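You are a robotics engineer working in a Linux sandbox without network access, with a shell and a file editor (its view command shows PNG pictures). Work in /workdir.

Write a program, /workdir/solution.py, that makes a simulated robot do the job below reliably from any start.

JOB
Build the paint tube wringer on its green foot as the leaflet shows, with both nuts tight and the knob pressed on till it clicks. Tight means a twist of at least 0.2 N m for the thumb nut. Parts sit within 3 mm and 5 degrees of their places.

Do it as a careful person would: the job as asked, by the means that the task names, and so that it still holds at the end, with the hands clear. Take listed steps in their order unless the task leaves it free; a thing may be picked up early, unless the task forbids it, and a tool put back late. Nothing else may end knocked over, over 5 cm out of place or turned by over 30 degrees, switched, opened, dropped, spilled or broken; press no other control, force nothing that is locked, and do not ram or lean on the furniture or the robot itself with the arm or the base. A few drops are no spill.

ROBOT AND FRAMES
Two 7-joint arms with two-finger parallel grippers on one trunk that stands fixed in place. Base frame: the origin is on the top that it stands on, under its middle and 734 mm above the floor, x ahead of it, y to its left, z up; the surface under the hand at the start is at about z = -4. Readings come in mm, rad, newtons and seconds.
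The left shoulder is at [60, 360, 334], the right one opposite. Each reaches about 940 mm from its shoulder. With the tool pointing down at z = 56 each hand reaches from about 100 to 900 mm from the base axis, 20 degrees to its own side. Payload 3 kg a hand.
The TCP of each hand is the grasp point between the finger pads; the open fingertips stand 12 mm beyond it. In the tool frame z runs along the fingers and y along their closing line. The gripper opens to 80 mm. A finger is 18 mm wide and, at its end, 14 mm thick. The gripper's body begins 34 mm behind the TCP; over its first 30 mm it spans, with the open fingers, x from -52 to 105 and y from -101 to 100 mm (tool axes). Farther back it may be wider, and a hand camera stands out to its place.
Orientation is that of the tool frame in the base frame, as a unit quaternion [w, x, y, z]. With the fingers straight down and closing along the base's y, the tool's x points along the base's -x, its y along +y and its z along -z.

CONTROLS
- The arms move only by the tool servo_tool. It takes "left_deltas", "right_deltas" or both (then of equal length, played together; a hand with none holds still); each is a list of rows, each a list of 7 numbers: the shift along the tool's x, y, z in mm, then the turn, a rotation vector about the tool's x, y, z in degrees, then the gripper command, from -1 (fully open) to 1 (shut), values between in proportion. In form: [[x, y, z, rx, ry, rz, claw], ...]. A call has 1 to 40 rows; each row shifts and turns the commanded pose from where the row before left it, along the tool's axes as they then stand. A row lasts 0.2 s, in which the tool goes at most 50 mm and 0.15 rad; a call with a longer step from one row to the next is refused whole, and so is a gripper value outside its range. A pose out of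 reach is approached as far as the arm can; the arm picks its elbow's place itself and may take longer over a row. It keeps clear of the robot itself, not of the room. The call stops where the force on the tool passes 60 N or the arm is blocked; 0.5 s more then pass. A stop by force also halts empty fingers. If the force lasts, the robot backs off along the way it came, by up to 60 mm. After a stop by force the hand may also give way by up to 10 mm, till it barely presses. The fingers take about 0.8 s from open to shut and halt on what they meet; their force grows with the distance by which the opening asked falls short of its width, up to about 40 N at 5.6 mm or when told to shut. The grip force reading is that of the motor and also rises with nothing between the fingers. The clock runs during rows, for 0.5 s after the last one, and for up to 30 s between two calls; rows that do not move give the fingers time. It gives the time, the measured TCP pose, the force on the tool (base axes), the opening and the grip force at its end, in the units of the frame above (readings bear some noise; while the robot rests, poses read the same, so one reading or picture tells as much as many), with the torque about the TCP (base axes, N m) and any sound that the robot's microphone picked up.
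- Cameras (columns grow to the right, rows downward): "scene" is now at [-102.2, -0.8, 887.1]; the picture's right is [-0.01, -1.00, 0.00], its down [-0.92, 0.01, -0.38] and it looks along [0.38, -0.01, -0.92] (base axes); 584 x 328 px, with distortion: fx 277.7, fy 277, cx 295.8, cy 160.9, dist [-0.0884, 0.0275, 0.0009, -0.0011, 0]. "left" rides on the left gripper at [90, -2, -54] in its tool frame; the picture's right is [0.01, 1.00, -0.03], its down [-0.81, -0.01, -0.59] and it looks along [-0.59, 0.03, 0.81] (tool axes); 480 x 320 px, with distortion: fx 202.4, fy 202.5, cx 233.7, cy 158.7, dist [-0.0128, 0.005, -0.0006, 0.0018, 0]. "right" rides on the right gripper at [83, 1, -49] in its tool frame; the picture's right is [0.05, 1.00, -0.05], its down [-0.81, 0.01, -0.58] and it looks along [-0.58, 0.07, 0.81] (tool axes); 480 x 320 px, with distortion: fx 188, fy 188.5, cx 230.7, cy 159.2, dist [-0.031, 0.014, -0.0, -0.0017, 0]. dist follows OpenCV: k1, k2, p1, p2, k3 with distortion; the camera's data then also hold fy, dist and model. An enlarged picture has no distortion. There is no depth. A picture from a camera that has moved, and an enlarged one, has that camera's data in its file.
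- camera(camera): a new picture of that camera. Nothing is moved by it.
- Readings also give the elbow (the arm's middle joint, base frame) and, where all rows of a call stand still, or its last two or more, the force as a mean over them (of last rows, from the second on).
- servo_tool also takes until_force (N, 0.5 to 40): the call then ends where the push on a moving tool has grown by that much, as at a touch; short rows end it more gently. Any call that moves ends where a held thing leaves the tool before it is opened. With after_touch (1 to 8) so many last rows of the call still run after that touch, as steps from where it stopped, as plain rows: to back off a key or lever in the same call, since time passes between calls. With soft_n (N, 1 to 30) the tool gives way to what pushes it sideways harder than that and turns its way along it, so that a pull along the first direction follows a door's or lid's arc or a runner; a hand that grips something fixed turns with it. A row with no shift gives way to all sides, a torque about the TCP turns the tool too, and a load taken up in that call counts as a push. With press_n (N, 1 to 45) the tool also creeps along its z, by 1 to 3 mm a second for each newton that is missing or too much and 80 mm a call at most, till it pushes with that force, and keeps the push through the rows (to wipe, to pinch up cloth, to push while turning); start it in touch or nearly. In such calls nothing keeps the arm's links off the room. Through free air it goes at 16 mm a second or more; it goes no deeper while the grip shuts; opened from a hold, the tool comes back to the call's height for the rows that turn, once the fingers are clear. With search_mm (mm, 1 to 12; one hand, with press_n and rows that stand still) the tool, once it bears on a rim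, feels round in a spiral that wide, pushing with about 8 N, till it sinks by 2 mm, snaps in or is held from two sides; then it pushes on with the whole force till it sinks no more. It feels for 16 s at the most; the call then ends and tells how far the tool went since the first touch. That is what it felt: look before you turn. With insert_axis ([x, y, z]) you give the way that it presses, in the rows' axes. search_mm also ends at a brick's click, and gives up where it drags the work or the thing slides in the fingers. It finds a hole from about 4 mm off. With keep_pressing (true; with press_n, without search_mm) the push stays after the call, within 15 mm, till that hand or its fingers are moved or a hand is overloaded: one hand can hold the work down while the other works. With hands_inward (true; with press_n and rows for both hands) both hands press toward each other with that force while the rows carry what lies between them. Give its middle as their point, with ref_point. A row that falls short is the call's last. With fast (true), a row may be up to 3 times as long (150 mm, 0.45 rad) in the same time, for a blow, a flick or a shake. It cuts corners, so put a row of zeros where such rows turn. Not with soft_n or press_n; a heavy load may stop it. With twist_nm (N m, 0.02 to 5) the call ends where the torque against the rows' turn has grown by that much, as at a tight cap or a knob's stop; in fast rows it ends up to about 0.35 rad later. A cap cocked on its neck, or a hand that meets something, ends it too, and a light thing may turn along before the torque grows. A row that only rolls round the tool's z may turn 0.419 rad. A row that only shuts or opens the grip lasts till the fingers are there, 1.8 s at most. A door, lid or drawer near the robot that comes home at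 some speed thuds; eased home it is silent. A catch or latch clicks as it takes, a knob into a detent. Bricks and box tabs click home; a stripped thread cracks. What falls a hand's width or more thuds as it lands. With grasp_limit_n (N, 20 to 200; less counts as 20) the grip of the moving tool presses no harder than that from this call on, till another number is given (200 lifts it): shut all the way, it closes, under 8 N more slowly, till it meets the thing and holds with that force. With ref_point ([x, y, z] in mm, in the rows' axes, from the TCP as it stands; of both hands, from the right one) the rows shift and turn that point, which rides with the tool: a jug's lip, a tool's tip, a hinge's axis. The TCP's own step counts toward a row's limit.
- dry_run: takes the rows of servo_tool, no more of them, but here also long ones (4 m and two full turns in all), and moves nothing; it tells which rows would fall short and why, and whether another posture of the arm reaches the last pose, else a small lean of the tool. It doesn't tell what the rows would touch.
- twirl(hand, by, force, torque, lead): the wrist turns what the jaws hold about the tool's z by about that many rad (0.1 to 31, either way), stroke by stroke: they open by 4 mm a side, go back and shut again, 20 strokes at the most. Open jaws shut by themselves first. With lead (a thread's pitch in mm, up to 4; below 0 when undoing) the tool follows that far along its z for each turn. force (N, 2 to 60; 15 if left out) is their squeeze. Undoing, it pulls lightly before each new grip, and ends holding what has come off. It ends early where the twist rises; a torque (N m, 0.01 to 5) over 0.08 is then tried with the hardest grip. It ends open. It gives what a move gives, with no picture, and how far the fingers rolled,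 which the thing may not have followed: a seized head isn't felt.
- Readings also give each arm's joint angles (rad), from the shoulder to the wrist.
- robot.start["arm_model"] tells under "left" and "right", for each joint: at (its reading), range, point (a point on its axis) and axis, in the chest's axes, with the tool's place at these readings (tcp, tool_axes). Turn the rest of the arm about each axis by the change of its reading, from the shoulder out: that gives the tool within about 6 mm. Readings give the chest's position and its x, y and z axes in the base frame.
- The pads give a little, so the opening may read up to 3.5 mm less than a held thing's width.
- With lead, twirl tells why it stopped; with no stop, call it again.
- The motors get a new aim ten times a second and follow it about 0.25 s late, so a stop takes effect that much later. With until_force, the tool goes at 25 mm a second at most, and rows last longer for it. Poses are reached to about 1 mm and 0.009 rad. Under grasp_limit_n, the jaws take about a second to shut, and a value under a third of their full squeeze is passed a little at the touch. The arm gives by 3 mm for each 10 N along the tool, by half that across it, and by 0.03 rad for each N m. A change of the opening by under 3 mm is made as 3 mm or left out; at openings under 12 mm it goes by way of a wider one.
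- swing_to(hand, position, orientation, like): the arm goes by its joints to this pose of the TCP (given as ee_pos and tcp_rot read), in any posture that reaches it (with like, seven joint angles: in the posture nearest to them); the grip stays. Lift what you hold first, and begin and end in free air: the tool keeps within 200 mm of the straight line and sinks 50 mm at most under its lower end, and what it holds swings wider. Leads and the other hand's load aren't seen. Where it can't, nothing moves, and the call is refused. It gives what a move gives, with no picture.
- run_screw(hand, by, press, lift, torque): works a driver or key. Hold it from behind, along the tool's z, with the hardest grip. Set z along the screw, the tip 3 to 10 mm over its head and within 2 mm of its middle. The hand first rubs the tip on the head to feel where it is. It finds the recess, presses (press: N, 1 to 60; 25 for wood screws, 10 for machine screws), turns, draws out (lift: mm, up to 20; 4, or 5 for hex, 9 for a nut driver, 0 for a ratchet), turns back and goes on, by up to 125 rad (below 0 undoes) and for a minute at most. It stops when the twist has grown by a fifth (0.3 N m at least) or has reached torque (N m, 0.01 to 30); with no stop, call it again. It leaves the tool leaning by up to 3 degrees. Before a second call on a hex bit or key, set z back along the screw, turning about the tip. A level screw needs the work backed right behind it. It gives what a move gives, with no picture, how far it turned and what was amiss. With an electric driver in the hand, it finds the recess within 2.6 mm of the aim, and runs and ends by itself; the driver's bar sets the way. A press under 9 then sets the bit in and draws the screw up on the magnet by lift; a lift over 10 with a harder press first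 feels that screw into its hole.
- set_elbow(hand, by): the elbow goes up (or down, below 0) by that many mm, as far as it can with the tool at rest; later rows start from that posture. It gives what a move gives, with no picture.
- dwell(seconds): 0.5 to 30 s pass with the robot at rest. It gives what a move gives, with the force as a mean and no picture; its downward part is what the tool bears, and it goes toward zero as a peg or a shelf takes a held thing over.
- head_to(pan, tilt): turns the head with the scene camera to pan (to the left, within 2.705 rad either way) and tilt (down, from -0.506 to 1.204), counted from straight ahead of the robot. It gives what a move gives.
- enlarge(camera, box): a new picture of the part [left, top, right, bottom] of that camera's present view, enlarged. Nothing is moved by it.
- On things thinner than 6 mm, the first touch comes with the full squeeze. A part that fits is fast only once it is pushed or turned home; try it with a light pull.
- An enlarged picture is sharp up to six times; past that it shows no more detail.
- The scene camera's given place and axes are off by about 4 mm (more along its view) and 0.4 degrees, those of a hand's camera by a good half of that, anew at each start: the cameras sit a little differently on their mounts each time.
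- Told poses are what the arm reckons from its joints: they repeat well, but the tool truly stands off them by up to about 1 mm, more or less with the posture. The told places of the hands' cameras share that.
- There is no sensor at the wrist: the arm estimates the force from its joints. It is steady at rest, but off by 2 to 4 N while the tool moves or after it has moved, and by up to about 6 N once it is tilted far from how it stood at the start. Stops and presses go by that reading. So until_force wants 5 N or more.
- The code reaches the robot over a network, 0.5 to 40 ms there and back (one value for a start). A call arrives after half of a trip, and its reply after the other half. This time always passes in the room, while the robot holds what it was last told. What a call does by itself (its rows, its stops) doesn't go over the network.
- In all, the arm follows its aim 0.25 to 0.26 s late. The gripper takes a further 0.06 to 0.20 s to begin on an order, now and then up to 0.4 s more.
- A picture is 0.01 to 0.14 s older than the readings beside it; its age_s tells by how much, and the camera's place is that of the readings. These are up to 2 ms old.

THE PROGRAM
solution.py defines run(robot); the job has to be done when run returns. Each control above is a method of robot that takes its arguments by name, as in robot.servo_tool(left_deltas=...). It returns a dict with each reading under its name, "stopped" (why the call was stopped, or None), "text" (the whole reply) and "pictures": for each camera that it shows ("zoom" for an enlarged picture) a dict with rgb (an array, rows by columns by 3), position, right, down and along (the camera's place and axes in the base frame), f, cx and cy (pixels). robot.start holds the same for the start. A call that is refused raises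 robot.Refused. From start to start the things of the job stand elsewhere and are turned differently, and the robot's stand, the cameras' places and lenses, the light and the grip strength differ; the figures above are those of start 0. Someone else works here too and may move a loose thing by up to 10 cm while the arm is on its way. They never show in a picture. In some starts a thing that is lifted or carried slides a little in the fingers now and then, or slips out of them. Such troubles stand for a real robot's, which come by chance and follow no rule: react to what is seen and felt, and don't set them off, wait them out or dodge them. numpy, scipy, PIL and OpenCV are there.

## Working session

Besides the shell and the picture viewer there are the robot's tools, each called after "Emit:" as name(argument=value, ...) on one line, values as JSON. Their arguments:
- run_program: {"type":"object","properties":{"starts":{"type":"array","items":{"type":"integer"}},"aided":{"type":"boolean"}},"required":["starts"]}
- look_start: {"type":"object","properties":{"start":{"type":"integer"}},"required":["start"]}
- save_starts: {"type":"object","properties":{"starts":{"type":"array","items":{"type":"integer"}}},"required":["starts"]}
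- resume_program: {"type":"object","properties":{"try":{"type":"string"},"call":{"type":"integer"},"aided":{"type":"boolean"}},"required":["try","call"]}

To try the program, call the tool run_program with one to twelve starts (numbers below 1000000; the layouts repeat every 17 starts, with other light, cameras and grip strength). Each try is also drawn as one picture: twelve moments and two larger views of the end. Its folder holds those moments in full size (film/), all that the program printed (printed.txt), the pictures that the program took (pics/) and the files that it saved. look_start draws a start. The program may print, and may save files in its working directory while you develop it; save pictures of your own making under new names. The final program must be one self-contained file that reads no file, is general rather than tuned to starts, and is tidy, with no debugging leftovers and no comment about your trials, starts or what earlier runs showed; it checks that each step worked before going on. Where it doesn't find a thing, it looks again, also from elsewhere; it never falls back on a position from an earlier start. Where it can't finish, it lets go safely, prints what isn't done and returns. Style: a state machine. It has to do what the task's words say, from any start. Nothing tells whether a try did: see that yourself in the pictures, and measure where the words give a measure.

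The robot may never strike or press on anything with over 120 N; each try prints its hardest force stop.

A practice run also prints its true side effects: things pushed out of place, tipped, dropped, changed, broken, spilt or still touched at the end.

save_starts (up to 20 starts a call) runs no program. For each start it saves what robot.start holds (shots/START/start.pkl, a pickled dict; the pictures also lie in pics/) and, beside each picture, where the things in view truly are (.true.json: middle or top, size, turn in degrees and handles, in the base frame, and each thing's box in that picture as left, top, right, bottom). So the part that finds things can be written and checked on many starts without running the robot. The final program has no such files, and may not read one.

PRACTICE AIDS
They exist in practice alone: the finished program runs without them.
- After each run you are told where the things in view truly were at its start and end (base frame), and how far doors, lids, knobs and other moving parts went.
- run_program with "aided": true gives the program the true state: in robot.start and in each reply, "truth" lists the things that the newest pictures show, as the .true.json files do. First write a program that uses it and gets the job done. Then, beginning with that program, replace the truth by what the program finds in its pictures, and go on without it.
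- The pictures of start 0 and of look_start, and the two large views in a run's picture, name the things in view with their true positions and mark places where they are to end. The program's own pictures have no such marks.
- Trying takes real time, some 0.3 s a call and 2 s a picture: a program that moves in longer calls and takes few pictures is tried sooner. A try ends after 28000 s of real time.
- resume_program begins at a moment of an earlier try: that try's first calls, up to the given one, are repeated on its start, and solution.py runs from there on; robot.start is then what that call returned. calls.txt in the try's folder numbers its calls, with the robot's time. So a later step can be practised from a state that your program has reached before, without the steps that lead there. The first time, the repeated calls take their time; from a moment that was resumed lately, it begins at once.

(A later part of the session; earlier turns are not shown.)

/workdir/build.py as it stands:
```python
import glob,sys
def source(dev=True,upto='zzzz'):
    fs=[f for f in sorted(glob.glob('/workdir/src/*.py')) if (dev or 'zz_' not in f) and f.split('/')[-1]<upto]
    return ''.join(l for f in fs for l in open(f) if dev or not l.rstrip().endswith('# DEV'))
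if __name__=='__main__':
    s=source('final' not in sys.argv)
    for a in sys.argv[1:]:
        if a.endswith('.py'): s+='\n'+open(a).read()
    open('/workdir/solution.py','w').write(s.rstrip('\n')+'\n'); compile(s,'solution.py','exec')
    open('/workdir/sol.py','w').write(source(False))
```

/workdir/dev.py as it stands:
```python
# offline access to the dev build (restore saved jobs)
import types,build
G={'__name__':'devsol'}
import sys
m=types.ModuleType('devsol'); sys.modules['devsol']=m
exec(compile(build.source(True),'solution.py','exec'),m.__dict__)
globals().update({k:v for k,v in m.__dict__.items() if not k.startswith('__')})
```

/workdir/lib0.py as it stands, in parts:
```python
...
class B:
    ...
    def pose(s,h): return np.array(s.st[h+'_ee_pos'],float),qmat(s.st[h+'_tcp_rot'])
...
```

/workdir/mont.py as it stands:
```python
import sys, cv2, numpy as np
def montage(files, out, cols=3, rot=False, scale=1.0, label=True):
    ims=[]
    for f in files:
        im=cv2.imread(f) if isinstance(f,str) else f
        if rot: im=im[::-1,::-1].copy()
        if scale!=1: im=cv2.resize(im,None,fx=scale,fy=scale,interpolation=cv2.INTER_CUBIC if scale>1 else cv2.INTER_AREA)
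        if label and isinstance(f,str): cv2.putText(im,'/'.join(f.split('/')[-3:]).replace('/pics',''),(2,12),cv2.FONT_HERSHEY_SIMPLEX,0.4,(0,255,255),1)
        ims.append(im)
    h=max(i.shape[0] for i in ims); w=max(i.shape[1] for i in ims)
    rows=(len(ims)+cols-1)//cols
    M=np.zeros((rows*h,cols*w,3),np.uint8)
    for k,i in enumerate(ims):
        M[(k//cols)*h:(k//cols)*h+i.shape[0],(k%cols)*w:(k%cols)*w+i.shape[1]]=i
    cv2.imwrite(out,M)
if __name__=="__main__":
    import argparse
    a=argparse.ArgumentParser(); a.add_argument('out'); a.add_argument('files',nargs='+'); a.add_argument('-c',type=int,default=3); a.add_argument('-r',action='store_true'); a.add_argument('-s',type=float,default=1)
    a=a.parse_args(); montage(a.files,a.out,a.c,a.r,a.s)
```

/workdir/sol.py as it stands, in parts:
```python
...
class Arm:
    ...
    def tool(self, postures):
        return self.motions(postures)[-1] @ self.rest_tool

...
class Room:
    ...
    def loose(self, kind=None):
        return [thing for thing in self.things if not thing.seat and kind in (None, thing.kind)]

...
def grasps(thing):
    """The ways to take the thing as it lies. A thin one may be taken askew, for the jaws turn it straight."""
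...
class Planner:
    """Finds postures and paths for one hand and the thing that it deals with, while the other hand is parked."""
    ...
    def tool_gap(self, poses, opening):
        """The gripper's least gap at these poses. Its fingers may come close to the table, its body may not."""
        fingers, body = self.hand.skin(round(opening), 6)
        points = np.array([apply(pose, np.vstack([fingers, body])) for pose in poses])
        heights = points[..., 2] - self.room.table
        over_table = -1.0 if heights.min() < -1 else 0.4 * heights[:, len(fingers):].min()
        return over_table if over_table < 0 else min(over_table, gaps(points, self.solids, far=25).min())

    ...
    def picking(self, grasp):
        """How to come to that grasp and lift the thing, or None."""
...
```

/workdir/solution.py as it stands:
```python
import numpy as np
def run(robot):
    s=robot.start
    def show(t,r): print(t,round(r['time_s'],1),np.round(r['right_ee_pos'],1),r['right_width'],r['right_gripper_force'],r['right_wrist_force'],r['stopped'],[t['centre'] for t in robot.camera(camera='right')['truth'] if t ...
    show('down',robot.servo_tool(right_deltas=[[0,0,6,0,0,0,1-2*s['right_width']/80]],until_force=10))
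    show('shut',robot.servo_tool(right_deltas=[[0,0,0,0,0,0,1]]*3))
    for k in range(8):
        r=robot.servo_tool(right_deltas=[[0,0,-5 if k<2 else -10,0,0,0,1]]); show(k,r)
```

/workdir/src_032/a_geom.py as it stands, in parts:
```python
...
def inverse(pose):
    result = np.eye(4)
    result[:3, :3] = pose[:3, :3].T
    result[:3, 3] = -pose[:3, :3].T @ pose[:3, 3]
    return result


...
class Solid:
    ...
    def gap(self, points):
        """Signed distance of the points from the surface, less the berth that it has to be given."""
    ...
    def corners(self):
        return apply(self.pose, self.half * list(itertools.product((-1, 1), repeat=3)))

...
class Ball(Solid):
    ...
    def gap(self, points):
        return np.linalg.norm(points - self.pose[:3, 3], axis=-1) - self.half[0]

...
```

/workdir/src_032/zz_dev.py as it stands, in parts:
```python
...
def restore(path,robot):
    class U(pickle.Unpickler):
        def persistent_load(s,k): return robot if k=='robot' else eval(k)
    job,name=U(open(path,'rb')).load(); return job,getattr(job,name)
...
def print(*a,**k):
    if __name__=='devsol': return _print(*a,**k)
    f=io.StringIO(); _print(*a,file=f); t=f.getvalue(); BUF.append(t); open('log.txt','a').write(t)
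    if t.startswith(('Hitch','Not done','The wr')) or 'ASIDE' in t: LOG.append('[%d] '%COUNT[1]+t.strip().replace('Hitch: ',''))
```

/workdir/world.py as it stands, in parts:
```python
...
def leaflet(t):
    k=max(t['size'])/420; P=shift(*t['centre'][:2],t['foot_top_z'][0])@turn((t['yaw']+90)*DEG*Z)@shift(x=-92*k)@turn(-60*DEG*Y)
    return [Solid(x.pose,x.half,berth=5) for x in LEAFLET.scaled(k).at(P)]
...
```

Emit:
resume_program(try="032_start2", call=369, aided=true)

```text
start 2: the program ran to its end; ended at 533 s after 20 calls; force stops 0; side effects: none; picture: runs/034_start2/film.png
truly, at the start (base frame, mm): brass saddle middle [269.0, -284.0, 4.0], turned 151.0 degrees; brass saddle middle [180.0, -293.0, 4.0], turned -136.0 degrees; spacer block middle [389.0, -296.0, 4.0], turned 30.0 degrees; spacer block middle [380.0, -529.0, 4.0], turned 86.0 degrees; drive roller middle [318.0, -148.0, 11.0], turned 25.0 degrees; top roller middle [365.0, -113.0, 11.0], turned 25.0 degrees; bridge plate middle [320.0, -706.0, 11.0], turned -71.0 degrees; thumb nut middle [304.0, -353.0, -3.0], turned 107.0 degrees; thumb nut middle [448.0, -695.0, -3.0], turned 22.0 degrees; winding knob middle [321.0, -815.0, 17.0], turned 123.0 degrees; leaflet middle [592.0, -469.0, 118.0], turned -93.0 degrees; head rail middle [420.0, 43.0, -4.0], turned -29.0 degrees; roller board middle [340.0, -126.0, -4.0], turned -65.0 degrees
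truly, at the end (base frame, mm): brass saddle middle [311.0, -406.0, 15.0], turned -93.0 degrees; spacer block middle [311.0, -406.0, 44.0], turned 87.0 degrees; top block middle [311.0, -406.0, 67.0], turned -93.0 degrees; top block middle [306.0, -502.0, 67.0], turned -93.0 degrees; top roller middle [308.0, -454.0, 58.0], turned 177.0 degrees; bridge plate middle [322.0, -706.0, 11.0], turned -71.0 degrees; thumb nut middle [304.0, -353.0, -3.0], turned 107.0 degrees; thumb nut middle [448.0, -695.0, -3.0], turned 22.0 degrees; winding knob middle [321.0, -815.0, 17.0], turned 122.0 degrees; bridge board middle [305.0, -751.0, -1.0], turned -71.0 degrees; leaflet middle [592.0, -469.0, 118.0], turned -93.0 degrees; easel base middle [379.0, 524.0, 7.0], turned -93.0 degrees
down 525.6 [ 319.5 -706.5   15.4] 53.8 0.1 [-0.9, 0.0, 0.9] None [[320.0, -706.0, 11.0]]
shut 527.0 [ 319.4 -706.4   15.4] 44.5 63.6 [-1.0, 0.1, 1.0] None [[320.0, -706.0, 11.0]]
0 527.9 [ 319.2 -707.1   19.5] 44.5 63.2 [-1.9, 0.8, -2.7] None [[320.0, -707.0, 15.0]]
1 528.6 [ 319.  -707.2   25. ] 44.5 63.4 [-0.4, 1.3, -2.1] None [[319.0, -707.0, 21.0]]
2 529.3 [ 319.7 -706.8   34.9] 44.5 64.1 [-0.4, 1.0, -1.7] None [[320.0, -707.0, 31.0]]
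3 530.3 [ 319.5 -706.7   44.9] 21.8 0.0 [-1.1, 1.0, 0.4] stopped in row 1 (right hand): the held thing left the tool; the commanded pose is now the measured one [[322.0, -706.0, 11.0]]
4 531.1 [ 319.3 -706.2   55.2] 0.0 46.8 [0.1, 1.0, -1.9] None [[322.0, -706.0, 11.0]]
5 531.8 [ 319.4 -706.7   65.3] 0.0 46.6 [-1.2, 0.8, -0.4] None [[322.0, -706.0, 11.0]]
6 532.5 [ 319.  -706.6   75.4] 0.0 47.0 [0.1, 0.3, -1.7] None [[322.0, -706.0, 11.0]]
7 533.2 [ 319.2 -706.4   84.9] 0.0 46.4 [-1.0, -1.4, 0.0] None [[322.0, -706.0, 11.0]]
```

```bash
cd /workdir; python3 build.py; grep -n "approach\|Hitch" runs/032_start19/log.txt | cut -c1-130 | uniq | head -70; ls runs/032_start19/job*.pkl | tail -32 | sed 's/.*job//' | tr '\n' ' '
```

```text
43:[76 145s] approach ASIDE top block [ 195. -456.   -2.] right cost 5.9 lean 30
54:[97 248s] approach right brass saddle [ 268. -283.    2.] right cost 6.9 lean 30
76:[125 336s] approach left brass saddle [ 179. -293.    3.] left cost 11.5 lean 15
81:Hitch: the hand was stopped on its way.
84:[138 388s] approach left brass saddle [ 179. -293.    4.] right cost 13.0 lean 49
88:Hitch: the brass saddle needs another grasp.
91:[149 434s] approach ASIDE brass saddle [ 180. -293.    2.] left cost 10.6 lean 25
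103:[173 486s] approach left brass saddle [ 250. -244.    4.] left cost 8.1 lean 15
118:Hitch: the arm did not go the planned way.
134:[207 544s] approach drive roller [ 328. -166.    9.] right cost 6.9 lean 1
155:[240 580s] approach right spacer block [ 390. -296.    3.] right cost 4.3 lean 0
176:[272 638s] approach left spacer block [ 380. -529.    5.] right cost 8.5 lean 21
195:[301 684s] approach top roller [ 365. -112.   10.] right cost 2.7 lean 1
210:Hitch: the top roller caught on its way down.
226:[338 777s] approach right top block [ 186. -153.   -2.] right cost 4.9 lean 30
245:[364 816s] approach left top block [  40. -749.    1.] right cost 7.2 lean 30
266:[391 851s] approach bridge plate [ 320. -708.   10.] right cost 9.9 lean 0
274:Hitch: there is no free way for the arm.
278:Hitch: there is no free way for the arm.
282:Hitch: the bridge plate has to be taken anew.
291:[417 885s] approach bridge plate [ 369. -634.   -1.] right cost 10.3 lean 3
316:[448 915s] approach right thumb nut [ 448. -695.   -3.] right cost 6.1 lean 1
345:[490 1102s] approach left thumb nut [ 304. -353.   -4.] right cost 8.6 lean 44
360:Hitch: there is no free way for the arm.
363:Hitch: there is no free way for the arm.
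366:Hitch: there is no free way for the arm.
376:Hitch: the hand was stopped on its way.
382:Hitch: the left thumb nut is not fast in its place.
394:[552 1339s] approach knob [ 321. -815.   17.] right cost 3.6 lean 16
395:Hitch: there is no free way for the arm.
398:[553 1343s] approach knob [ 321. -815.   17.] right cost 5.9 lean 45
399:Hitch: there is no free way for the arm.
402:[554 1349s] approach knob [ 321. -815.   17.] right cost 7.6 lean 27
403:Hitch: there is no free way for the arm.
406:[555 1357s] approach ASIDE knob [ 321. -815.   17.] right cost 4.1 lean 1
407:Hitch: there is no free way for the arm.
410:[556 1366s] approach ASIDE knob [ 321. -815.   17.] right cost 6.1 lean 14
411:Hitch: there is no free way for the arm.
414:[557 1373s] approach knob [ 321. -815.   17.] right cost 12.6 lean 16
415:Hitch: there is no free way for the arm.
418:[558 1381s] approach ASIDE knob [ 321. -815.   17.] right cost 8.9 lean 29
419:Hitch: there is no free way for the arm.
422:[559 1389s] approach knob [ 321. -815.   17.] right cost 15.9 lean 45
423:Hitch: there is no free way for the arm.
426:[560 1398s] approach knob [ 321. -815.   17.] right cost 17.7 lean 27
427:Hitch: there is no free way for the arm.
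430:[561 1409s] approach ASIDE knob [ 321. -815.   17.] right cost 14.2 lean 1
431:Hitch: there is no free way for the arm.
434:[562 1420s] approach ASIDE knob [ 321. -815.   17.] right cost 16.3 lean 14
435:Hitch: there is no free way for the arm.
438:[563 1431s] approach knob [ 321. -815.   17.] right cost 22.7 lean 16
0448.pkl 0464.pkl 0472.pkl 0486.pkl 0490.pkl 0504.pkl 0512.pkl 0513.pkl 0514.pkl 0515.pkl 0516.pkl 0534.pkl 0536.pkl 0537.pkl 0540.pkl 0541.pkl 0548.pkl 0552.pkl 0553.pkl 0554.pkl 0555.pkl 0556.pkl 0557.pkl 0558.pkl 0559.pkl 0560.pkl 0561.pkl 0562.pkl 0563.pkl 0577.pkl 0588.pkl 0592.pkl 
```

```bash
cd /workdir; sed -n '345,395p' runs/032_start19/log.txt | cut -c1-170; cat > /tmp/r3.py <<'E'
from dev import *
for d,n in (('19',404),('19',513),('19',553)):
    import glob
    f=min(glob.glob('runs/032_start%s/job*.pkl'%d),key=lambda f:abs(int(f[-8:-4])-n))
    job,st=restore(f,None); R=job.room; h=job.hand
    print(f,st.__name__,h.name,h.posture,ps(h.pose),h.width,'parked',h.parked)
    for b in h.barred: print('  barred',b,ps(h.arm.tool(b[None])[0]))
E
python3 - < /tmp/r3.py
```

```text
[490 1102s] approach left thumb nut [ 304. -353.   -4.] right cost 8.6 lean 44
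[493 1112s] inspect
   150 part thumb nut d [0.1 0.4 0.5] [-0.8  0.4  0.6] sup 0.94/66 0.94
[495 1113s] grasp
   151 near thumb nut d [-0.  -0.1 -0. ] [-0.6 -0.4 -0.4] sup 0.94/63 
[501 1117s] carry
   152 held thumb nut d [ 0.4  0.3 -0.1] [ 1.4 -0.3 -0. ] sup 0.85/58 -0.49
[504 1121s] align
   153 held thumb nut d [ 0.7 -0.4 -0.3] [-1.2 -2.4 -1.1] sup 0.89/55 -0.89
   154 foot foot d [ 0.3 -0.2  0.6] [0.1 0.  0.1] sup 0.90/169 0.91/131 
[509 1124s] start_nut
   STOP servo_tool stopped in row 12 (right hand): the force on the tool changed by as much as was asked; the commanded pose now lies on the row's line, as far along as t
   advanced 5.0 [-1.6  2.3 -0.4]
   155 held thumb nut d [-0.1  0.   0.4] [ 0.6  0.2 -0.9] sup 0.90/56 -0.89
[512 1127s] tighten
Hitch: there is no free way for the arm.
[513 1132s] recover
[514 1134s] tighten
Hitch: there is no free way for the arm.
[514 1139s] recover
[515 1141s] tighten
Hitch: there is no free way for the arm.
[515 1144s] recover
[516 1146s] tighten
   156 foot foot d [-0.4  0.1  0.2] [ 0.1 -0.  -0. ] sup 0.73/164 0.00/0 
   twirl ['fingers rolled: 16.755'] 37.4
   at [ 0.55 -0.62 -2.62] [  0.38   0.06 -60.82]
   STOP twirl the arm has no room for the strokes
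   twirl ['fingers rolled: 3.229'] 24.8
   at [-0.35 -2.62 -1.32] [  0.8    0.23 -29.95]
[534 1255s] check
Hitch: the hand was stopped on its way.
[536 1256s] recover
[537 1256s] check
   157 foot foot d [0.3 0.2 0.6] [-0.1  0.  -0.1] sup 0.95/224 0.90/36 
   158 check thumb nut d [0.1 0.2 2.2] [-0.4  0.1 -0.2] sup 0.64/72 
[540 1257s] reject
Hitch: the left thumb nut is not fast in its place.
[540 1257s] recover
[541 1258s] tighten
   159 foot foot d [-0.2  0.2  0.2] [ 0. -0. -0.] sup 0.71/164 0.00/0 
   STOP twirl the twist at the wrist rose to the torque asked for
   twirl ['fingers rolled: 14.364'] 39.2
   at [ 0.43 -0.29 -2.6 ] [ -0.11   0.15 107.74]
[548 1337s] check
   160 foot foot d [-0.3 -1.2  0.5] [ 0.   0.1 -0.1] sup 0.83/323 0.84/174 
   161 check thumb nut d [-0.   0.1  0.3] [-0.1  0.3  0.9] sup 0.90/62 
[552 1339s] accept
[552 1339s] choose
[552 1339s] approach knob [ 321. -815.   17.] right cost 3.6 lean 16
Hitch: there is no free way for the arm.
runs/032_start19/job0404.pkl recover right [-0.73  0.2  -0.17  2.61  0.11  0.34  0.23] [ 320.2 -707.    85.1] [-104.4 -146.3   -0.4] 44.6 parked [-1.6  -0.8   0.    2.5   0.    1.44 -0.5 ]
  barred [ 0.91  0.26 -1.43  2.64 -2.61 -0.53  0.63] [ 307.8 -453.9  133.2] [-123.9  130.5   -0. ]
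runs/032_start19/job0513.pkl recover right [-0.8  -0.02  0.48  2.69  0.19  1.29  0.11] [ 293.5 -402.1  142.2] [ -36.7 -127.9  -15.7] 35.3 parked [-1.6  -0.8   0.    2.5   0.    1.44 -0.5 ]
  barred [-1.75  0.24  1.73  2.71  2.64 -0.52 -0.62] [ 296.6 -404.4  139.7] [-155.9  -90.     0. ]
runs/032_start19/job0553.pkl recover right [-1.71  0.36  1.75  2.75  2.45 -0.57 -0.87] [ 296.7 -403.6  140. ] [129.7 124.7  -0.2] 39.2 parked [-1.6  -0.8   0.    2.5   0.    1.44 -0.5 ]
  barred [-0.46  0.44 -0.48  2.29 -0.18  0.5  -1.29] [ 340.9 -802.4   82.2] [  44.4 -158.     6.4]
  barred [-0.23  0.63 -0.53  2.12 -0.62  0.84 -0.76] [ 365.8 -787.2   64.8] [  36.7 -130.5   15.3]
```

```bash
cd /workdir; awk '/^\[42[0-9] .*approach/,0' runs/032_start8/log.txt | cut -c1-150 | head -40; cat > /tmp/r4.py <<'E'
from dev import *
job,st=restore('runs/032_start8/job0461.pkl',None); R=job.room
t=R.loose(NUT)[0]; print(ps(t.pose)); L=R.leaflet[0]; print(L.corners().round(), L.gap(t.place))
for h in R.hands:
    P=Planner(R,h,t,0.4)
    g=[(P.tool_gap([t.pose@inverse(x.before)],x.opening),x) for x in grasps(t)]
    print(h.name,sorted([round(a,1) for a,_ in g])[-8:], sum(bool(P.picking(x)) for a,x in g if a>0.4))
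E
python3 - < /tmp/r4.py; ls runs/032_start8/d1[3-9]*; cat src/a_geom.py | sed -n 75,150p
```

```text
[ 554.4 -241.1    3.6] [ 0.1 -0.  15.5]
[[ 573. -227.  -36.]
 [ 521. -225.   -7.]
 [ 588.  193.  -31.]
 [ 536.  194.   -1.]
 [ 721. -235.  222.]
 [ 669. -234.  252.]
 [ 736.  184.  228.]
 [ 684.  186.  257.]] 9.665749374422859
left [-1.0, -1.0, -1.0, -1.0, -1.0, -1.0, -1.0, -1.0] 0
right [-1.0, -1.0, -1.0, -1.0, -1.0, -1.0, -1.0, -1.0] 0
runs/032_start8/d130_held0.jpg
runs/032_start8/d131_foot0.jpg
runs/032_start8/d131_foot1.jpg
runs/032_start8/d132_foot0.jpg
runs/032_start8/d132_foot1.jpg
runs/032_start8/d133_check0.jpg
runs/032_start8/d134_part0.jpg
runs/032_start8/d135_scan_brass0.jpg
runs/032_start8/d136_part0.jpg
runs/032_start8/d137_near0.jpg
runs/032_start8/d138_held0.jpg
runs/032_start8/d139_scan_brass0.jpg
runs/032_start8/d140_scan_brass0.jpg
runs/032_start8/d141_scan_black0.jpg
def distance(a, b):
    return float(np.linalg.norm(a[:3, 3] - b[:3, 3]))


def angle_between(a, b):
    return float(np.linalg.norm(turn_between(a, b)))


class Solid:
    """A box or, if round, a cylinder about its z, given by its middle's pose and its half sizes."""

    def __init__(self, pose, half, is_round=False, berth=0.0):
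        self.pose, self.half, self.is_round, self.berth = pose, np.asarray(half, float), is_round, berth

    def moved(self, pose):
        return Solid(pose @ self.pose, self.half, self.is_round)

    def local(self, points):
        return (points - self.pose[:3, 3]) @ self.pose[:3, :3]

    def gap(self, points):
        """Signed distance of the points from the surface, less the berth that it has to be given."""
        p = np.abs(self.local(points))
        if self.is_round:
            q = np.stack([np.hypot(p[..., 0], p[..., 1]), p[..., 2]], -1) - self.half[1:]
        else:
            q = p - self.half
        return np.linalg.norm(np.maximum(q, 0), axis=-1) + np.minimum(q.max(-1), 0) - self.berth

    def corners(self):
        return apply(self.pose, self.half * list(itertools.product((-1, 1), repeat=3)))

    def skin(self, spacing):
        """Points all over the surface."""
        ticks = [np.linspace(-1, 1, math.ceil(2 * half / spacing) + 1) for half in self.half]
        grid = np.stack(np.meshgrid(*ticks), -1).reshape(-1, 3)
        grid = grid[np.abs(grid).max(1) == 1]
        if self.is_round:
            grid[:, :2] = unit(grid[:, :2]) * np.abs(grid[:, :2]).max(1, keepdims=True)
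        return apply(self.pose, grid * self.half)

    def hides(self, eye, points, grow):
        """Which of the points the solid, grown by that much, hides from the eye."""
        half = np.maximum(self.half + grow, 1e-3)
        start = self.local(eye)
        ray = self.local(points) - start + 1e-9
        low, high = (-half - start) / ray, (half - start) / ray
        enter, leave = np.minimum(low, high), np.maximum(low, high)
        if self.is_round:
            a, b = (ray[:, :2] ** 2).sum(1), ray[:, :2] @ start[:2]
            root = np.sqrt(np.maximum(b * b - a * (start[:2] @ start[:2] - half[0] ** 2), 0))
            enter[:, 0], leave[:, 0] = (-b - root) / a, (-b + root) / a
        return np.maximum(enter.max(1), 0) < np.minimum(leave.min(1), 1)


class Ball(Solid):
    def __init__(self, x, y, z, radius):
        super().__init__(shift(x, y, z), [radius] * 3)

    def gap(self, points):
        return np.linalg.norm(points - self.pose[:3, 3], axis=-1) - self.half[0]

    def hides(self, eye, points, grow):
        ray = points - eye
        share = np.clip(ray @ (self.pose[:3, 3] - eye) / (ray * ray).sum(1), 0, 1)
        return self.gap(eye + share[:, None] * ray) < grow


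def box(low, high, berth=0.0):
    low, high = np.asarray(low, float), np.asarray(high, float)
    return Solid(shift(*(low + high) / 2), np.abs(high - low) / 2, False, berth)


def rod(x, y, radius, bottom, top, berth=0.0):
    return Solid(shift(x, y, (bottom + top) / 2), (radius, radius, abs(top - bottom) / 2), True, berth)
```

```bash
cd /workdir; f(){ grep -B$3 "$2" runs/032_start$1/log.txt | sed 's/; the commanded pose.*//' | cut -c1-150; echo; }; f 13 "roller caught" 14; f 13 "not fast" 22; f 3 "not fast" 22; f 8 "not fast" 22; f 19 "roller caught" 13
```

```text
   045 near drive roller d [-0.4 -0.3 -0.4] [-0.1  0.   0. ] sup 0.83/137 
[127 185s] carry
   046 held drive roller d [0.7 0.7 0.6] [ 0.4 -0.2  0.1] sup 0.72/119 -0.563
[130 200s] align
   047 held drive roller d [-0.1 -0.5 -0.2] [-0.1 -0.   0.1] sup 0.70/119 -0.563
   048 foot foot d [-0.5 -0.4  0.5] [-0.1  0.   0. ] sup 0.77/410 0.86/205 
[135 210s] lower
   STOP servo_tool stopped in row 29 (left hand): the force on the tool changed by as much as was asked
   advanced 12.9 [-1.1  1.9 -2.4]
   STOP servo_tool stopped in row 2 (left hand): it sank and bears again, or is held from two sides
   STOP servo_tool stopped in row 3 (left hand): the force on the tool changed by as much as was asked
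   advanced 5.5 [-1.5  2.3 -1.4]
   049 held drive roller d [-0.2 -0.1  0.2] [-2.9 -0.1  0.8] sup 0.88/89 -0.563
   lowered [5.8 0.1 1. ] [-0.9  4.9 -0.1] [-1.5  2.3 -1.4]
Hitch: the drive roller caught on its way down.

[155 256s] approach right spacer block [ 137. -202.    7.] left cost 4.1 lean 15
[158 260s] inspect
   056 part spacer block d [-1.6 -0.9  1.5] [-1.1  0.5 -0.1] sup 0.80/176 0.798
[160 262s] grasp
   057 near spacer block d [-0.  0. -0.] [ 0.4 -0.   0. ] sup 0.71/177 
[166 268s] carry
   058 held spacer block d [0.5 0.2 0.3] [ 1.  -0.4 -0.3] sup 0.72/154 -0.563
[171 284s] align
   059 held spacer block d [ 0.2 -0.   0.4] [ 0.5 -0.1 -0.2] sup 0.67/154 -0.563
   060 foot foot d [-0.   0.8  0.8] [ 0.2 -0.1  0. ] sup 0.85/452 0.88/385 
[176 291s] lower
   advanced -0.8 [-1.3  2.   2.3]
   061 held spacer block d [ 0.1 -0.2 -0.2] [ 0.  -0.1 -0.1] sup 0.70/147 -0.563
   lowered [ 0.3 -0.5 -1. ] [ 0.   0.1 -0.1] [-1.3  2.   2.3]
[179 307s] check
   062 foot foot d [-0.   0.9  0.4] [ 0.2 -0.1  0. ] sup 0.79/486 0.81/418 
   063 check spacer block d [ 0.5  0.  12.8] [ 1.3  0.1 -0. ] sup 0.81/145 
   064 foot foot d [-0.5  0.2 -0.3] [ 0.  -0.1  0. ] sup 0.81/464 0.76/398 
   065 check spacer block d [ 0.5  0.1 12.3] [ 1.  -0.4 -0. ] sup 0.73/158 
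   066 foot foot d [-1.  -0.5 -0.3] [-0.2  0.1  0. ] sup 0.74/531 0.75/443 
   067 check spacer block d [ 0.8  0.3 11.8] [ 0.9  0.1 -0.3] sup 0.74/164 
[200 327s] reject
Hitch: the right spacer block is not fast in its place.

[320 589s] grasp
   122 near top block d [0. 0. 0.] [-0.2  0.1  0.1] sup 0.88/125 
[326 596s] carry
   123 held top block d [-0.9  0.1 -0. ] [-0.1  0.2 -0.2] sup 0.87/91 -0.686
[329 601s] align
   124 held top block d [ 0.5  0.1 -0.1] [-0.1 -0.1  0. ] sup 0.92/91 -0.686
   125 foot foot d [-0.3  1.2  0.4] [-0.   0.1 -0.1] sup 0.54/314 0.84/78 
[334 605s] lower
   STOP servo_tool stopped in row 14 (right hand): the force on the tool changed by as much as was asked
   advanced 1.7 [-0.2  0.5  1.1]
   126 held top block d [ 0.2 -0.2  0.2] [ 0.2 -0.2 -0. ] sup 0.82/61 -0.686
   lowered [0.4 0.2 2. ] [ 0.1 -0.2  0.1] [-0.2  0.5  1.1]
[337 614s] check
   127 foot foot d [-0.4  1.1  0.5] [-0.   0.2 -0.1] sup 0.48/292 0.44/57 
   128 check top block d [-0.5 -0.5 12.3] [1.3 0.6 0.1] sup 0.70/152 
   129 foot foot d [-0.   2.2 -0.2] [-0. -0.  0.] sup 0.60/387 0.49/249 
   130 check top block d [-0.3 -0.2 12.2] [ 2.4  0.4 -0.2] sup 0.88/147 
   131 foot foot d [ 0.7  0.4 -0.2] [ 0.1 -0.1 -0. ] sup 0.72/313 0.64/97 
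   132 check top block d [-0.5 -0.2 12. ] [2.2 0.3 0.2] sup 0.83/148 
   133 foot foot d [-0.  -0.2  0. ] [-0.1  0.1  0. ] sup 0.73/310 0.66/103 
   134 check top block d [-0.5 -0.3 12.2] [2.2 0.5 0.2] sup 0.88/148 
[364 634s] reject
Hitch: the right top block is not fast in its place.

   083 held top block d [ 0.1 -0.5 -0.3] [ 0.1 -0.1  0.1] sup 0.71/117 -0.426
   084 foot foot d [ 0.1 -0.7  0.9] [-0.1  0.1 -0. ] sup 0.83/240 0.77/151 
[255 337s] lower
   STOP servo_tool stopped in row 15 (left hand): the force on the tool changed by as much as was asked
   advanced 9.7 [ 1.5  0.2 -0.5]
   085 held top block d [ 0.2 -0.   0.5] [-0.3 -0.2  0.1] sup 0.76/105 -0.426
   STOP servo_tool stopped in row 5 (left hand): the force on the tool changed by as much as was asked
   advanced 11.4 [-1.3 -2.6  0.9]
   086 held top block d [-0.  -0.  -0.1] [ 0.  -0.1  0.1] sup 0.78/108 -0.426
   lowered [-0.  -0.  11.3] [-0.3 -0.3  0.1] [-1.3 -2.6  0.9]
[262 353s] check
   087 foot foot d [ 0.2 -0.7  1.3] [-0.   0.1  0. ] sup 0.80/211 0.67/124 
   088 check top block d [ 0.  -0.9 10.6] [ 2.2 -0.3  0.1] sup 0.89/133 
   089 foot foot d [-1.5  0.1 -1.3] [-0.1  0.3  0.1] sup 0.76/370 0.66/240 
   090 check top block d [ 0.  -0.8 11.2] [ 2.5 -0.1  0.1] sup 0.87/148 
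   091 foot foot d [ 0.4 -0.4  0.3] [-0.1 -0.1  0.2] sup 0.65/301 0.50/68 
   092 check top block d [-0.6 -0.7 10.3] [ 1.2  0.2 -0.4] sup 0.82/146 
   093 foot foot d [1.  0.3 0.2] [-0.  -0.1  0. ] sup 0.76/394 0.68/111 
   094 check top block d [-0.2 -0.2 10.5] [ 1.7 -0.  -0. ] sup 0.82/148 
   095 foot foot d [-0.3 -0.4  0.4] [0.  0.2 0.1] sup 0.87/426 0.88/296 
   096 check top block d [-0.3 -0.2 10.5] [ 2.7 -0.1  0. ] sup 0.86/138 
[299 387s] reject
Hitch: the right top block is not fast in its place.

   090 part top roller d [-0.5  0.3 -0.1] [1.1 0.5 0.3] sup 0.98/143 0.982
   091 scan_brass thumb nut [444.8  10.    4.1] [-0.2 -0.1 -0.3] sup 0.09/77 [0.09]
[307 689s] grasp
   092 near top roller d [-0.2 -0.2  0.3] [-0.2 -0.1 -0. ] sup 0.73/136 
[313 694s] carry
   093 held top roller d [ 0.9 -0.2 -0.3] [-0.3 -0.1 -0.3] sup 0.78/110 -1.137
[315 697s] align
   094 held top roller d [0.2 0.5 0.2] [-0.   0.  -0.1] sup 0.72/110 -1.137
   095 foot foot d [0.5 0.7 0.3] [-0.  -0.1 -0.1] sup 0.73/296 0.89/99 
[320 707s] lower
   advanced 0.4 [-1.9  0.3  2.6]
   096 held top roller d [-3.2 -4.  -4. ] [18.4 -0.9 -5.4] sup 0.83/28 -1.137
   lowered [-4.1  1.6  3.7] [ -0.5 -18.9  -0.2] [-1.9  0.3  2.6]
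Hitch: the top roller caught on its way down.
```

```bash
cd /workdir; for s in 13 14 19 2 3 8 20 28 30 31 18 24; do echo $s $(grep -h "check .*roller" runs/032_start$s/log.txt | sed 's/.*check //; s/ roller//' ); done; grep -B26 -m1 "top block caught" runs/032_start30/log.txt | sed 's/; the commanded pose.*//' | cut -c1-150;  grep -A45 -m1 "top block caught" runs/032_start30/log.txt | grep "advanced\|lowered"
```

```text
13 drive d [ 0.5 -1.1 0.1] [ 0. 0. -0.] sup 0.99/159 top d [ 0.7 -0.5 -0.3] [0.2 0. 0.2] sup 0.93/122
14 drive d [ 0.2 0.1 -0.4] [ 0.2 0. -0. ] sup 1.07/168 top d [ 0.8 0.3 -0.5] [-0. -0. 0.2] sup 0.89/112
19 drive d [ 0.1 0.2 -0.3] [-0.3 0. 0.3] sup 1.00/154 top d [0.4 0.1 0.8] [-0.6 0. 0.5] sup 0.85/123
2 drive d [-0.6 0.2 0.1] [-0.3 0. -0. ] sup 0.91/170 top d [-0.2 -0.2 0.1] [-0.5 0. 0.1] sup 0.86/125
3 drive d [-1.3 0.4 -0.6] [-0.4 -0. -0.4] sup 0.81/152 top d [ 0.4 -1.3 -0.1] [-0.2 -0. 0.2] sup 0.75/115
8 drive d [ 0.1 -0. 0. ] [ 0.2 -0. 0.1] sup 1.01/171 top d [ 0.2 -0.2 0.6] [ 0.1 -0. -0.1] sup 0.91/133
20 drive d [ 0.3 0.3 -0.1] [-0.3 -0. -0.1] sup 0.94/168 top d [0.1 0.5 0.7] [-0.7 -0. 0.3] sup 0.90/128
28 drive d [ 0.8 -0.2 -0.4] [0. 0. 0.3] sup 0.99/161 top d [0.5 0.1 0.2] [-0.1 -0. 0.2] sup 1.00/114
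30 drive d [-0.7 0.5 -0.6] [-0.5 -0. 0.1] sup 0.99/153 top d [ 0.6 -0.3 -0.3] [ 0.1 0. -0.1] sup 0.90/122
31 drive d [0.1 0.1 0.3] [0. 0. 0.4] sup 0.96/160 top d [-0. 0.1 -0.1] [-0. -0. 0.1] sup 0.86/111
18 drive d [-0.5 0.3 -0.2] [0.2 0. 0.1] sup 1.02/159 top d [ 0.9 -1.8 0.5] [ 0. 0. -0.3] sup 0.86/119
24 drive d [-0.8 -0.3 0.5] [0.1 0. 0.2] sup 0.99/171 top d [-0.1 -0.4 -0.8] [ 0.2 0. -0.3] sup 0.89/130
[287 429s] survey
   087 scan_red top block [277.6 220.9   0.2] [-0.1  0.2 17.2] sup 0.82/156 [0.82]
   088 scan_black knob [272.7  62.3  28.4] [ 77.7 -64.7  65.1] sup 0.66/143 [0.56]
[297 437s] choose
[297 443s] approach left top block [278. 221.   0.] right cost 7.0 lean 21
   REFUSED swing_to it found no way there; nothing moved
   from [ 0.49  1.26  1.18  1.36 -1.22  1.64 -3.27] to [ 0.59  1.16  1.01  1.45 -1.06  1.49 -3.21] [270. 248.  68.]
   REFUSED swing_to it found no way there; nothing moved
   from [ 0.53  1.24  1.13  1.41 -1.18  1.59 -3.23] to [ 0.59  1.16  1.01  1.45 -1.06  1.49 -3.21] [270. 248.  68.]
[306 454s] inspect
   089 part top block d [-0.5 -1.3  2.9] [ 0.6 -0.2 -0.1] sup 0.89/147 0.892
[308 455s] grasp
   090 near top block d [ 0.1 -0.2 -0.4] [-1.4 -0.3 -0.1] sup 0.79/151 
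[314 463s] carry
   091 held top block d [-0.5 -0.9 -0.3] [ 6.7  2.4 -0.2] sup 0.78/129 -0.535
[318 470s] align
   092 held top block d [-0.1  0.6 -3.3] [ 1.2  0.5 -1.3] sup 0.86/131 -0.535
   093 foot foot d [-0.5 -0.5  1.2] [-0.1  0.  -0.2] sup 0.79/357 0.81/256 
[323 474s] lower
   STOP servo_tool stopped in row 14 (right hand): the force on the tool changed by as much as was asked
   advanced 18.5 [ 1.  0. -1.]
   094 held top block d [-0.1 -0.   0.3] [ 0.1 -0.2 -0.5] sup 0.84/131 -0.535
   STOP servo_tool stopped in row 3 (right hand): the force on the tool changed by as much as was asked
   advanced 27.2 [ 0.8 -2.1  0.8]
   095 held top block d [ 0.2  0.  -0.2] [ 0.2 -0.   0. ] sup 0.81/131 -0.535
   lowered [ 0.6 -0.1 27. ] [-0.3 -0.1  0.2] [ 0.8 -2.1  0.8]
Hitch: the left top block caught on its way down.
   advanced 27.3 [-0.5  0.2  2.3]
   advanced 27.5 [0.4 0.4 1.2]
   lowered [ 0.4  0.4 27.2] [-0.   0.1 -0.2] [0.4 0.4 1.2]
   advanced 27.3 [1.  0.5 2.9]
   advanced 29.7 [0.  2.5 1.1]
   lowered [-0.5  0.9 30.2] [0.2 0.5 0.4] [0.  2.5 1.1]
   advanced 27.6 [ 0.8 -0.8  2.9]
   advanced 29.0 [-1.1  0.4  0.6]
   lowered [ 0.7 -0.5 28.6] [ 0.  -0.3  0.4] [-1.1  0.4  0.6]
```

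```bash
cd /workdir/runs/032_start30; python3 ../../mont.py /tmp/s.png d090_near0.jpg d092_held0.jpg d093_foot1.jpg d094_held0.jpg d095_held0.jpg d098_held0.jpg ../032_start19/d096_held0.jpg ../032_start13/d012_scan_black0.jpg ../032_start13/d063_check0.jpg -c 3
```

```text
[ WARN:0@0.016] global loadsave.cpp:275 findDecoder imread_('d098_held0.jpg'): can't open/read file: check file path/integrity
Traceback (most recent call last):
  File "/workdir/runs/032_start30/../../mont.py", line 19, in <module>
    a=a.parse_args(); montage(a.files,a.out,a.c,a.r,a.s)
                      ~~~~~~~^^^^^^^^^^^^^^^^^^^^^^^^^^^
  File "/workdir/runs/032_start30/../../mont.py", line 10, in montage
    h=max(i.shape[0] for i in ims); w=max(i.shape[1] for i in ims)
  File "/workdir/runs/032_start30/../../mont.py", line 10, in <genexpr>
    h=max(i.shape[0] for i in ims); w=max(i.shape[1] for i in ims)
          ^^^^^^^
AttributeError: 'NoneType' object has no attribute 'shape'
```

View /tmp/s.png

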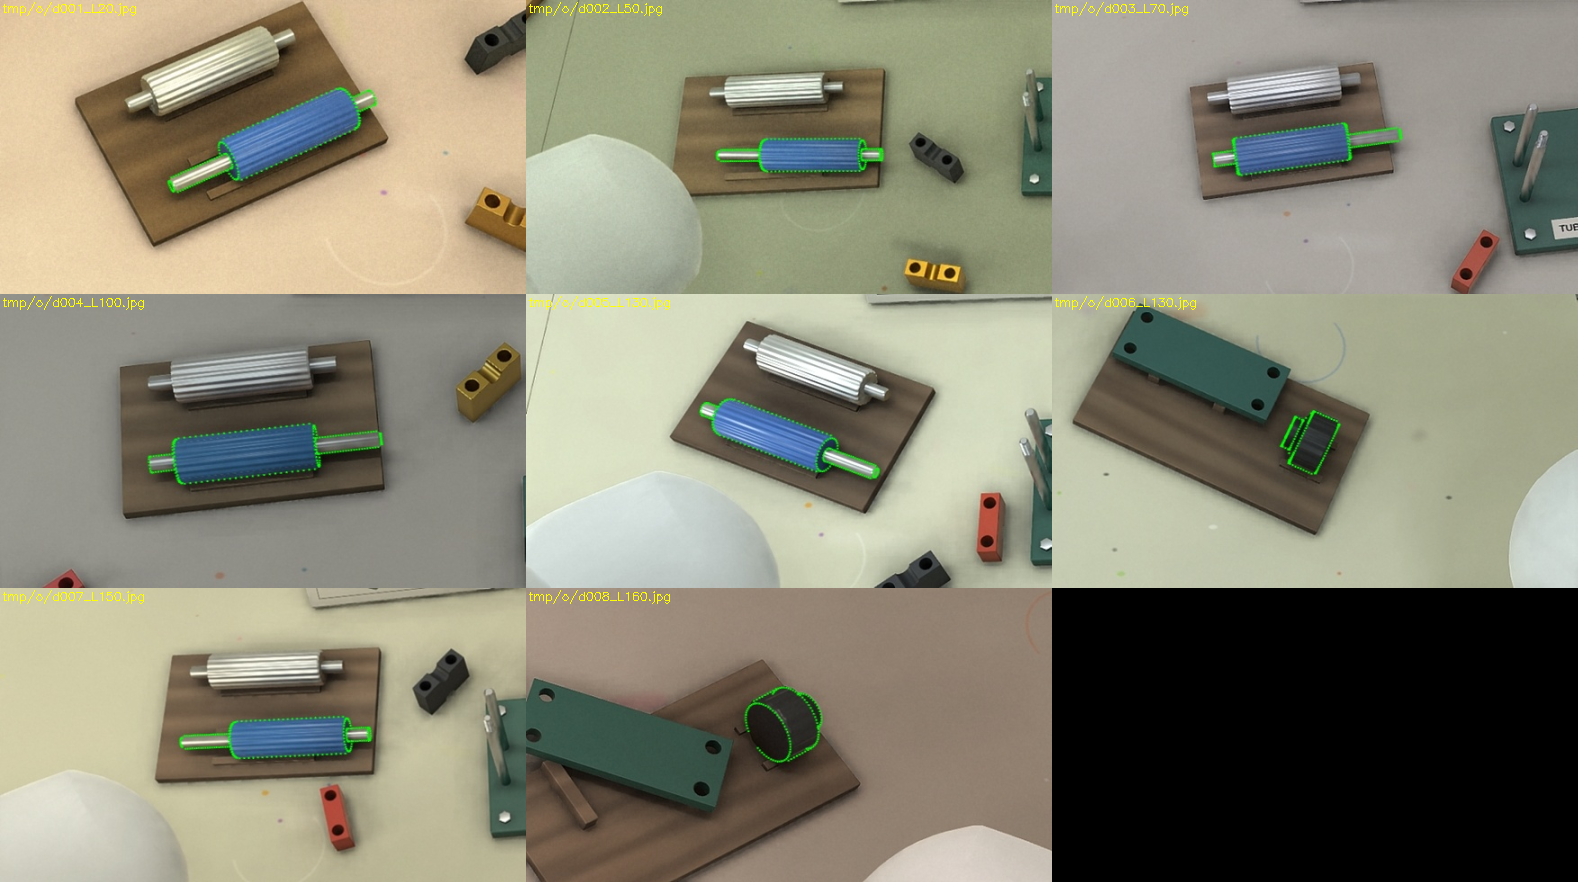

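```bash
cd /workdir/runs/032_start30; python3 ../../mont.py /tmp/s2.png d092_held0.jpg d094_held0.jpg d095_held0.jpg ../032_start19/d096_held0.jpg ../032_start13/d012_scan_black0.jpg ../032_start13/d063_check0.jpg -c 3 -s 0.85; grep -A12 "^\[323" log.txt | grep STOP | cut -c1-420
```

```text
   STOP servo_tool stopped in row 14 (right hand): the force on the tool changed by as much as was asked; the commanded pose now lies on the row's line, as far along as the tool got
   STOP servo_tool stopped in row 3 (right hand): the force on the tool changed by as much as was asked; the commanded pose now lies on the row's line, as far along as the tool got
```

View /tmp/s2.png

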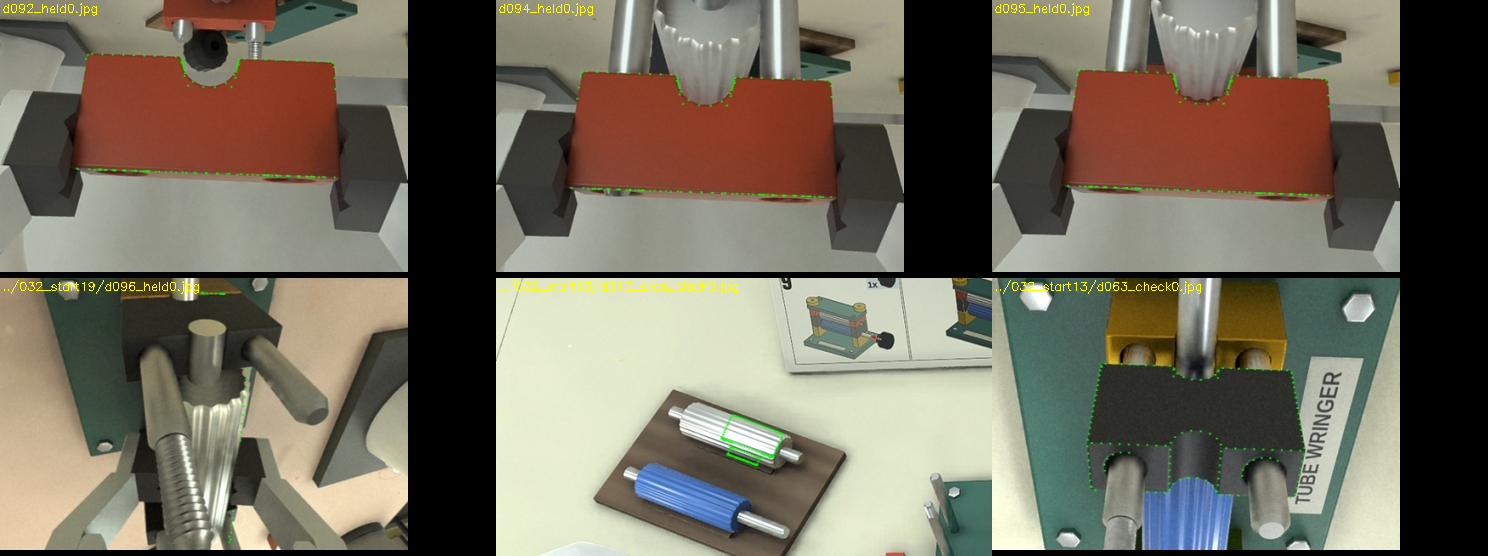

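```bash
cd /workdir; cat notes.py; cat /tmp/h.py; sed -n '/^class Shape/,$p' src/a_geom.py
```

```text
from dev import *
import dev, pickle, glob
def load_note(p):
    d=pickle.load(open(p,'rb')); vs=[]
    for v in d['views']:
        w=View(dict(rgb=cv2.imdecode(v['png'],1),f=v['f'],cx=v['cx'],cy=v['cy']),v['pose'])
        w.blockers=[Ball(*P[:3,3],h[0]) if b else Solid(P,h,r) for b,P,h,r in v['blockers']]; vs.append(w)
    d['views']=vs; d['thing']=Thing(eval(d['kind']),d['pose'],d['scale']); return d
def draw(view,shape=None,pose=None,k=2):
    im=np.uint8(np.clip(view.rgb[...,::-1]*max(1,110/view.rgb.mean()),0,255)); im=cv2.resize(im,None,fx=k,fy=k,interpolation=cv2.INTER_CUBIC)
    if shape is not None:
        _,px,n=view.trace(shape,pose)
        if len(px):
            near=max(0.9,0.25*view.pixels_per_mm(pose[:3,3])); o,s=view.edges_across(px,n,math.ceil(near)); g=np.minimum(2*(s*(abs(o)<near)).max(1),1)
            for u,gg in zip(px,g): cv2.circle(im,tuple(np.round(((u+.5)*k-.5)*8).astype(int).tolist()),int(5*k),(0,255,0) if gg>.5 else (0,0,255),-1,cv2.LINE_AA,3)
    return im
def sheet(ims,cols,out='/tmp/s.png'):
    h=max(i.shape[0] for i in ims); w=max(i.shape[1] for i in ims); S=np.zeros((h*math.ceil(len(ims)/cols),w*cols,3),np.uint8)
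    for k,i in enumerate(ims): S[k//cols*h:k//cols*h+i.shape[0],k%cols*w:k%cols*w+i.shape[1]]=i
    cv2.imwrite(out,S)
from notes import *
import time
from multiprocessing import Pool
def wide(thing,tool,pose,view):
    pads=tool@shift(z=PAD_MIDDLE); grip=inverse(pads)@pose
    steps=np.arange(-6,7,2.0); angles=np.arange(-20,21,2.0)/thing.radius
    seeds=[pads@shift(x,0,z)@turn(a*Y)@grip for x in steps for z in steps for a in angles if abs(a)<.45]
    doubt = doubts((1.5, 0.5, 1.5), (1, 4, 1), axes=tool)
    poses=[fit(thing.shape,s,[view],doubt,2.0)[0] for s in slide(thing.shape,seeds,view,0.5,view.pose[:3,2],count=8)]
    return max(poses,key=lambda p:support(thing.shape,p,[view]))
def one(p):
    d=pickle.load(open(p,'rb'))
    if d['tag']!='held' or 'ROLLER' not in d['kind']: return
    d=load_note(p); v=d['views'][0]; t=d['thing']; tool=v.blockers[6].pose@shift(0,0,47)
    p0=fit(t.shape,d['old'],[v],doubts((1.5, 0.5, 1.5), (1, 4, 1), axes=tool))[0]; s0=support(t.shape,p0,[v])
    if s0>.75: return p,t.kind.name,s0,None
    t0=time.time(); p1=wide(t,tool,d['old'],v); s1=support(t.shape,p1,[v])
    return p,t.kind.name,s0,s1,(p1[:3,3]-p0[:3,3])@tool[:3,:3],turn_between(p0,p1)@tool[:3,:3]/DEG,time.time()-t0,p1
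R=[r for r in Pool(2).map(one,sorted(glob.glob('runs/030_*/n*.pkl'))) if r]
pickle.dump(R,open('/tmp/R.pkl','wb'))
for k in set(r[1] for r in R): print(k,np.percentile([r[2] for r in R if r[1]==k],(0,10,50,90)),np.percentile([max(r[2],r[3] or 0) for r in R if r[1]==k],(0,10,50,90)))
for r in R:
    if r[3] and (np.linalg.norm(r[4])>1.2 or r[3]<.5): print(r[0][14:-4],r[1][:9],'%.2f %.2f'%r[2:4],r[4].round(1),r[5].round(0),'%.1fs'%r[6])
class Shape:
    """A rigid thing in its own frame: its solids, and points along the edges that show in a picture."""

    def __init__(self, solids, spacing, clarity=1.0):
        self.solids, self.spacing = solids, spacing
        self.clarity = clarity              # under 1 where flutes or a shine blur the edges
        self.edges = np.zeros((0, 9))       # point, tangent, the side from which alone it shows or zeros
        self.flanks = np.zeros((0, 5))      # point on an axis along z, radius, growth of the radius

    def steps(self, length, least=2):
        count = max(least, round(length / self.spacing))
        return (np.arange(count) + 0.5) / count

    def line(self, *corners):
        for a, b in zip(np.array(corners, float), np.array(corners[1:], float)):
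            t = self.steps(np.linalg.norm(b - a))[:, None]
            self.edges = np.vstack([self.edges, np.hstack([a + t * (b - a), unit(b - a) + 0 * t, 0 * t * a])])

    def rectangle(self, x0, x1, y0, y1, z):
        self.line((x0, y0, z), (x1, y0, z), (x1, y1, z), (x0, y1, z), (x0, y0, z))

    def arc(self, middle, radius, u=X, v=Y, start=0.0, end=2 * math.pi, seen_from=(0, 0, 0)):
        angle = start + (end - start) * self.steps(radius * (end - start), round(2.5 * (end - start)))[:, None]
        points = middle + radius * (np.cos(angle) * u + np.sin(angle) * v)
        tangents = np.cos(angle) * v - np.sin(angle) * u
        self.edges = np.vstack([self.edges, np.hstack([points, tangents, 0 * points + seen_from])])

    def lathe(self, x, y, *profile, weight=1.0):
        """The outline of a turned surface, from (z, radius) pairs."""
        for (z0, r0), (z1, r1) in zip(profile, profile[1:]):
            rows = [(x, y, z0 + t * (z1 - z0), r0 + t * (r1 - r0), (r1 - r0) / (z1 - z0))
                    for t in self.steps(weight * abs(z1 - z0))]
            self.flanks = np.vstack([self.flanks, rows])

    def scaled(self, factor):
        result = Shape([Solid(nudged(s.pose, (factor - 1) * s.pose[:3, 3]), factor * s.half, s.is_round)
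                        for s in self.solids], self.spacing, self.clarity)
        result.edges = self.edges * ([factor] * 3 + [1] * 6)
        result.flanks = self.flanks * ([factor] * 4 + [1])
        return result

    def at(self, pose):
        return [solid.moved(pose) for solid in self.solids]

    def outline(self, eye):
        """Points and tangents of the edges that show from the eye, all in the shape's frame."""
        middle, radius, growth = self.flanks[:, :3], self.flanks[:, 3], self.flanks[:, 4]
        sight = eye - middle
        cosine = (radius + growth * sight[:, 2]) / (np.hypot(sight[:, 0], sight[:, 1]) + 1e-9)
        rows = [self.edges[((eye - self.edges[:, :3]) * self.edges[:, 6:]).sum(1) >= 0, :6]]
        for side in (-1, 1):
            angle = np.arctan2(sight[:, 1], sight[:, 0]) + side * np.arccos(np.clip(cosine, -1, 1))
            out = np.stack([np.cos(angle), np.sin(angle), 0 * angle], -1)
            flank = np.hstack([middle + radius[:, None] * out, unit(Z + growth[:, None] * out)])
            rows.append(flank[np.abs(cosine) < 1])
        rows = np.vstack(rows)
        rows = rows[in_sight(eye, rows[:, :3], self.solids, -0.2)]
        return rows[:, :3], rows[:, 3:]
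```

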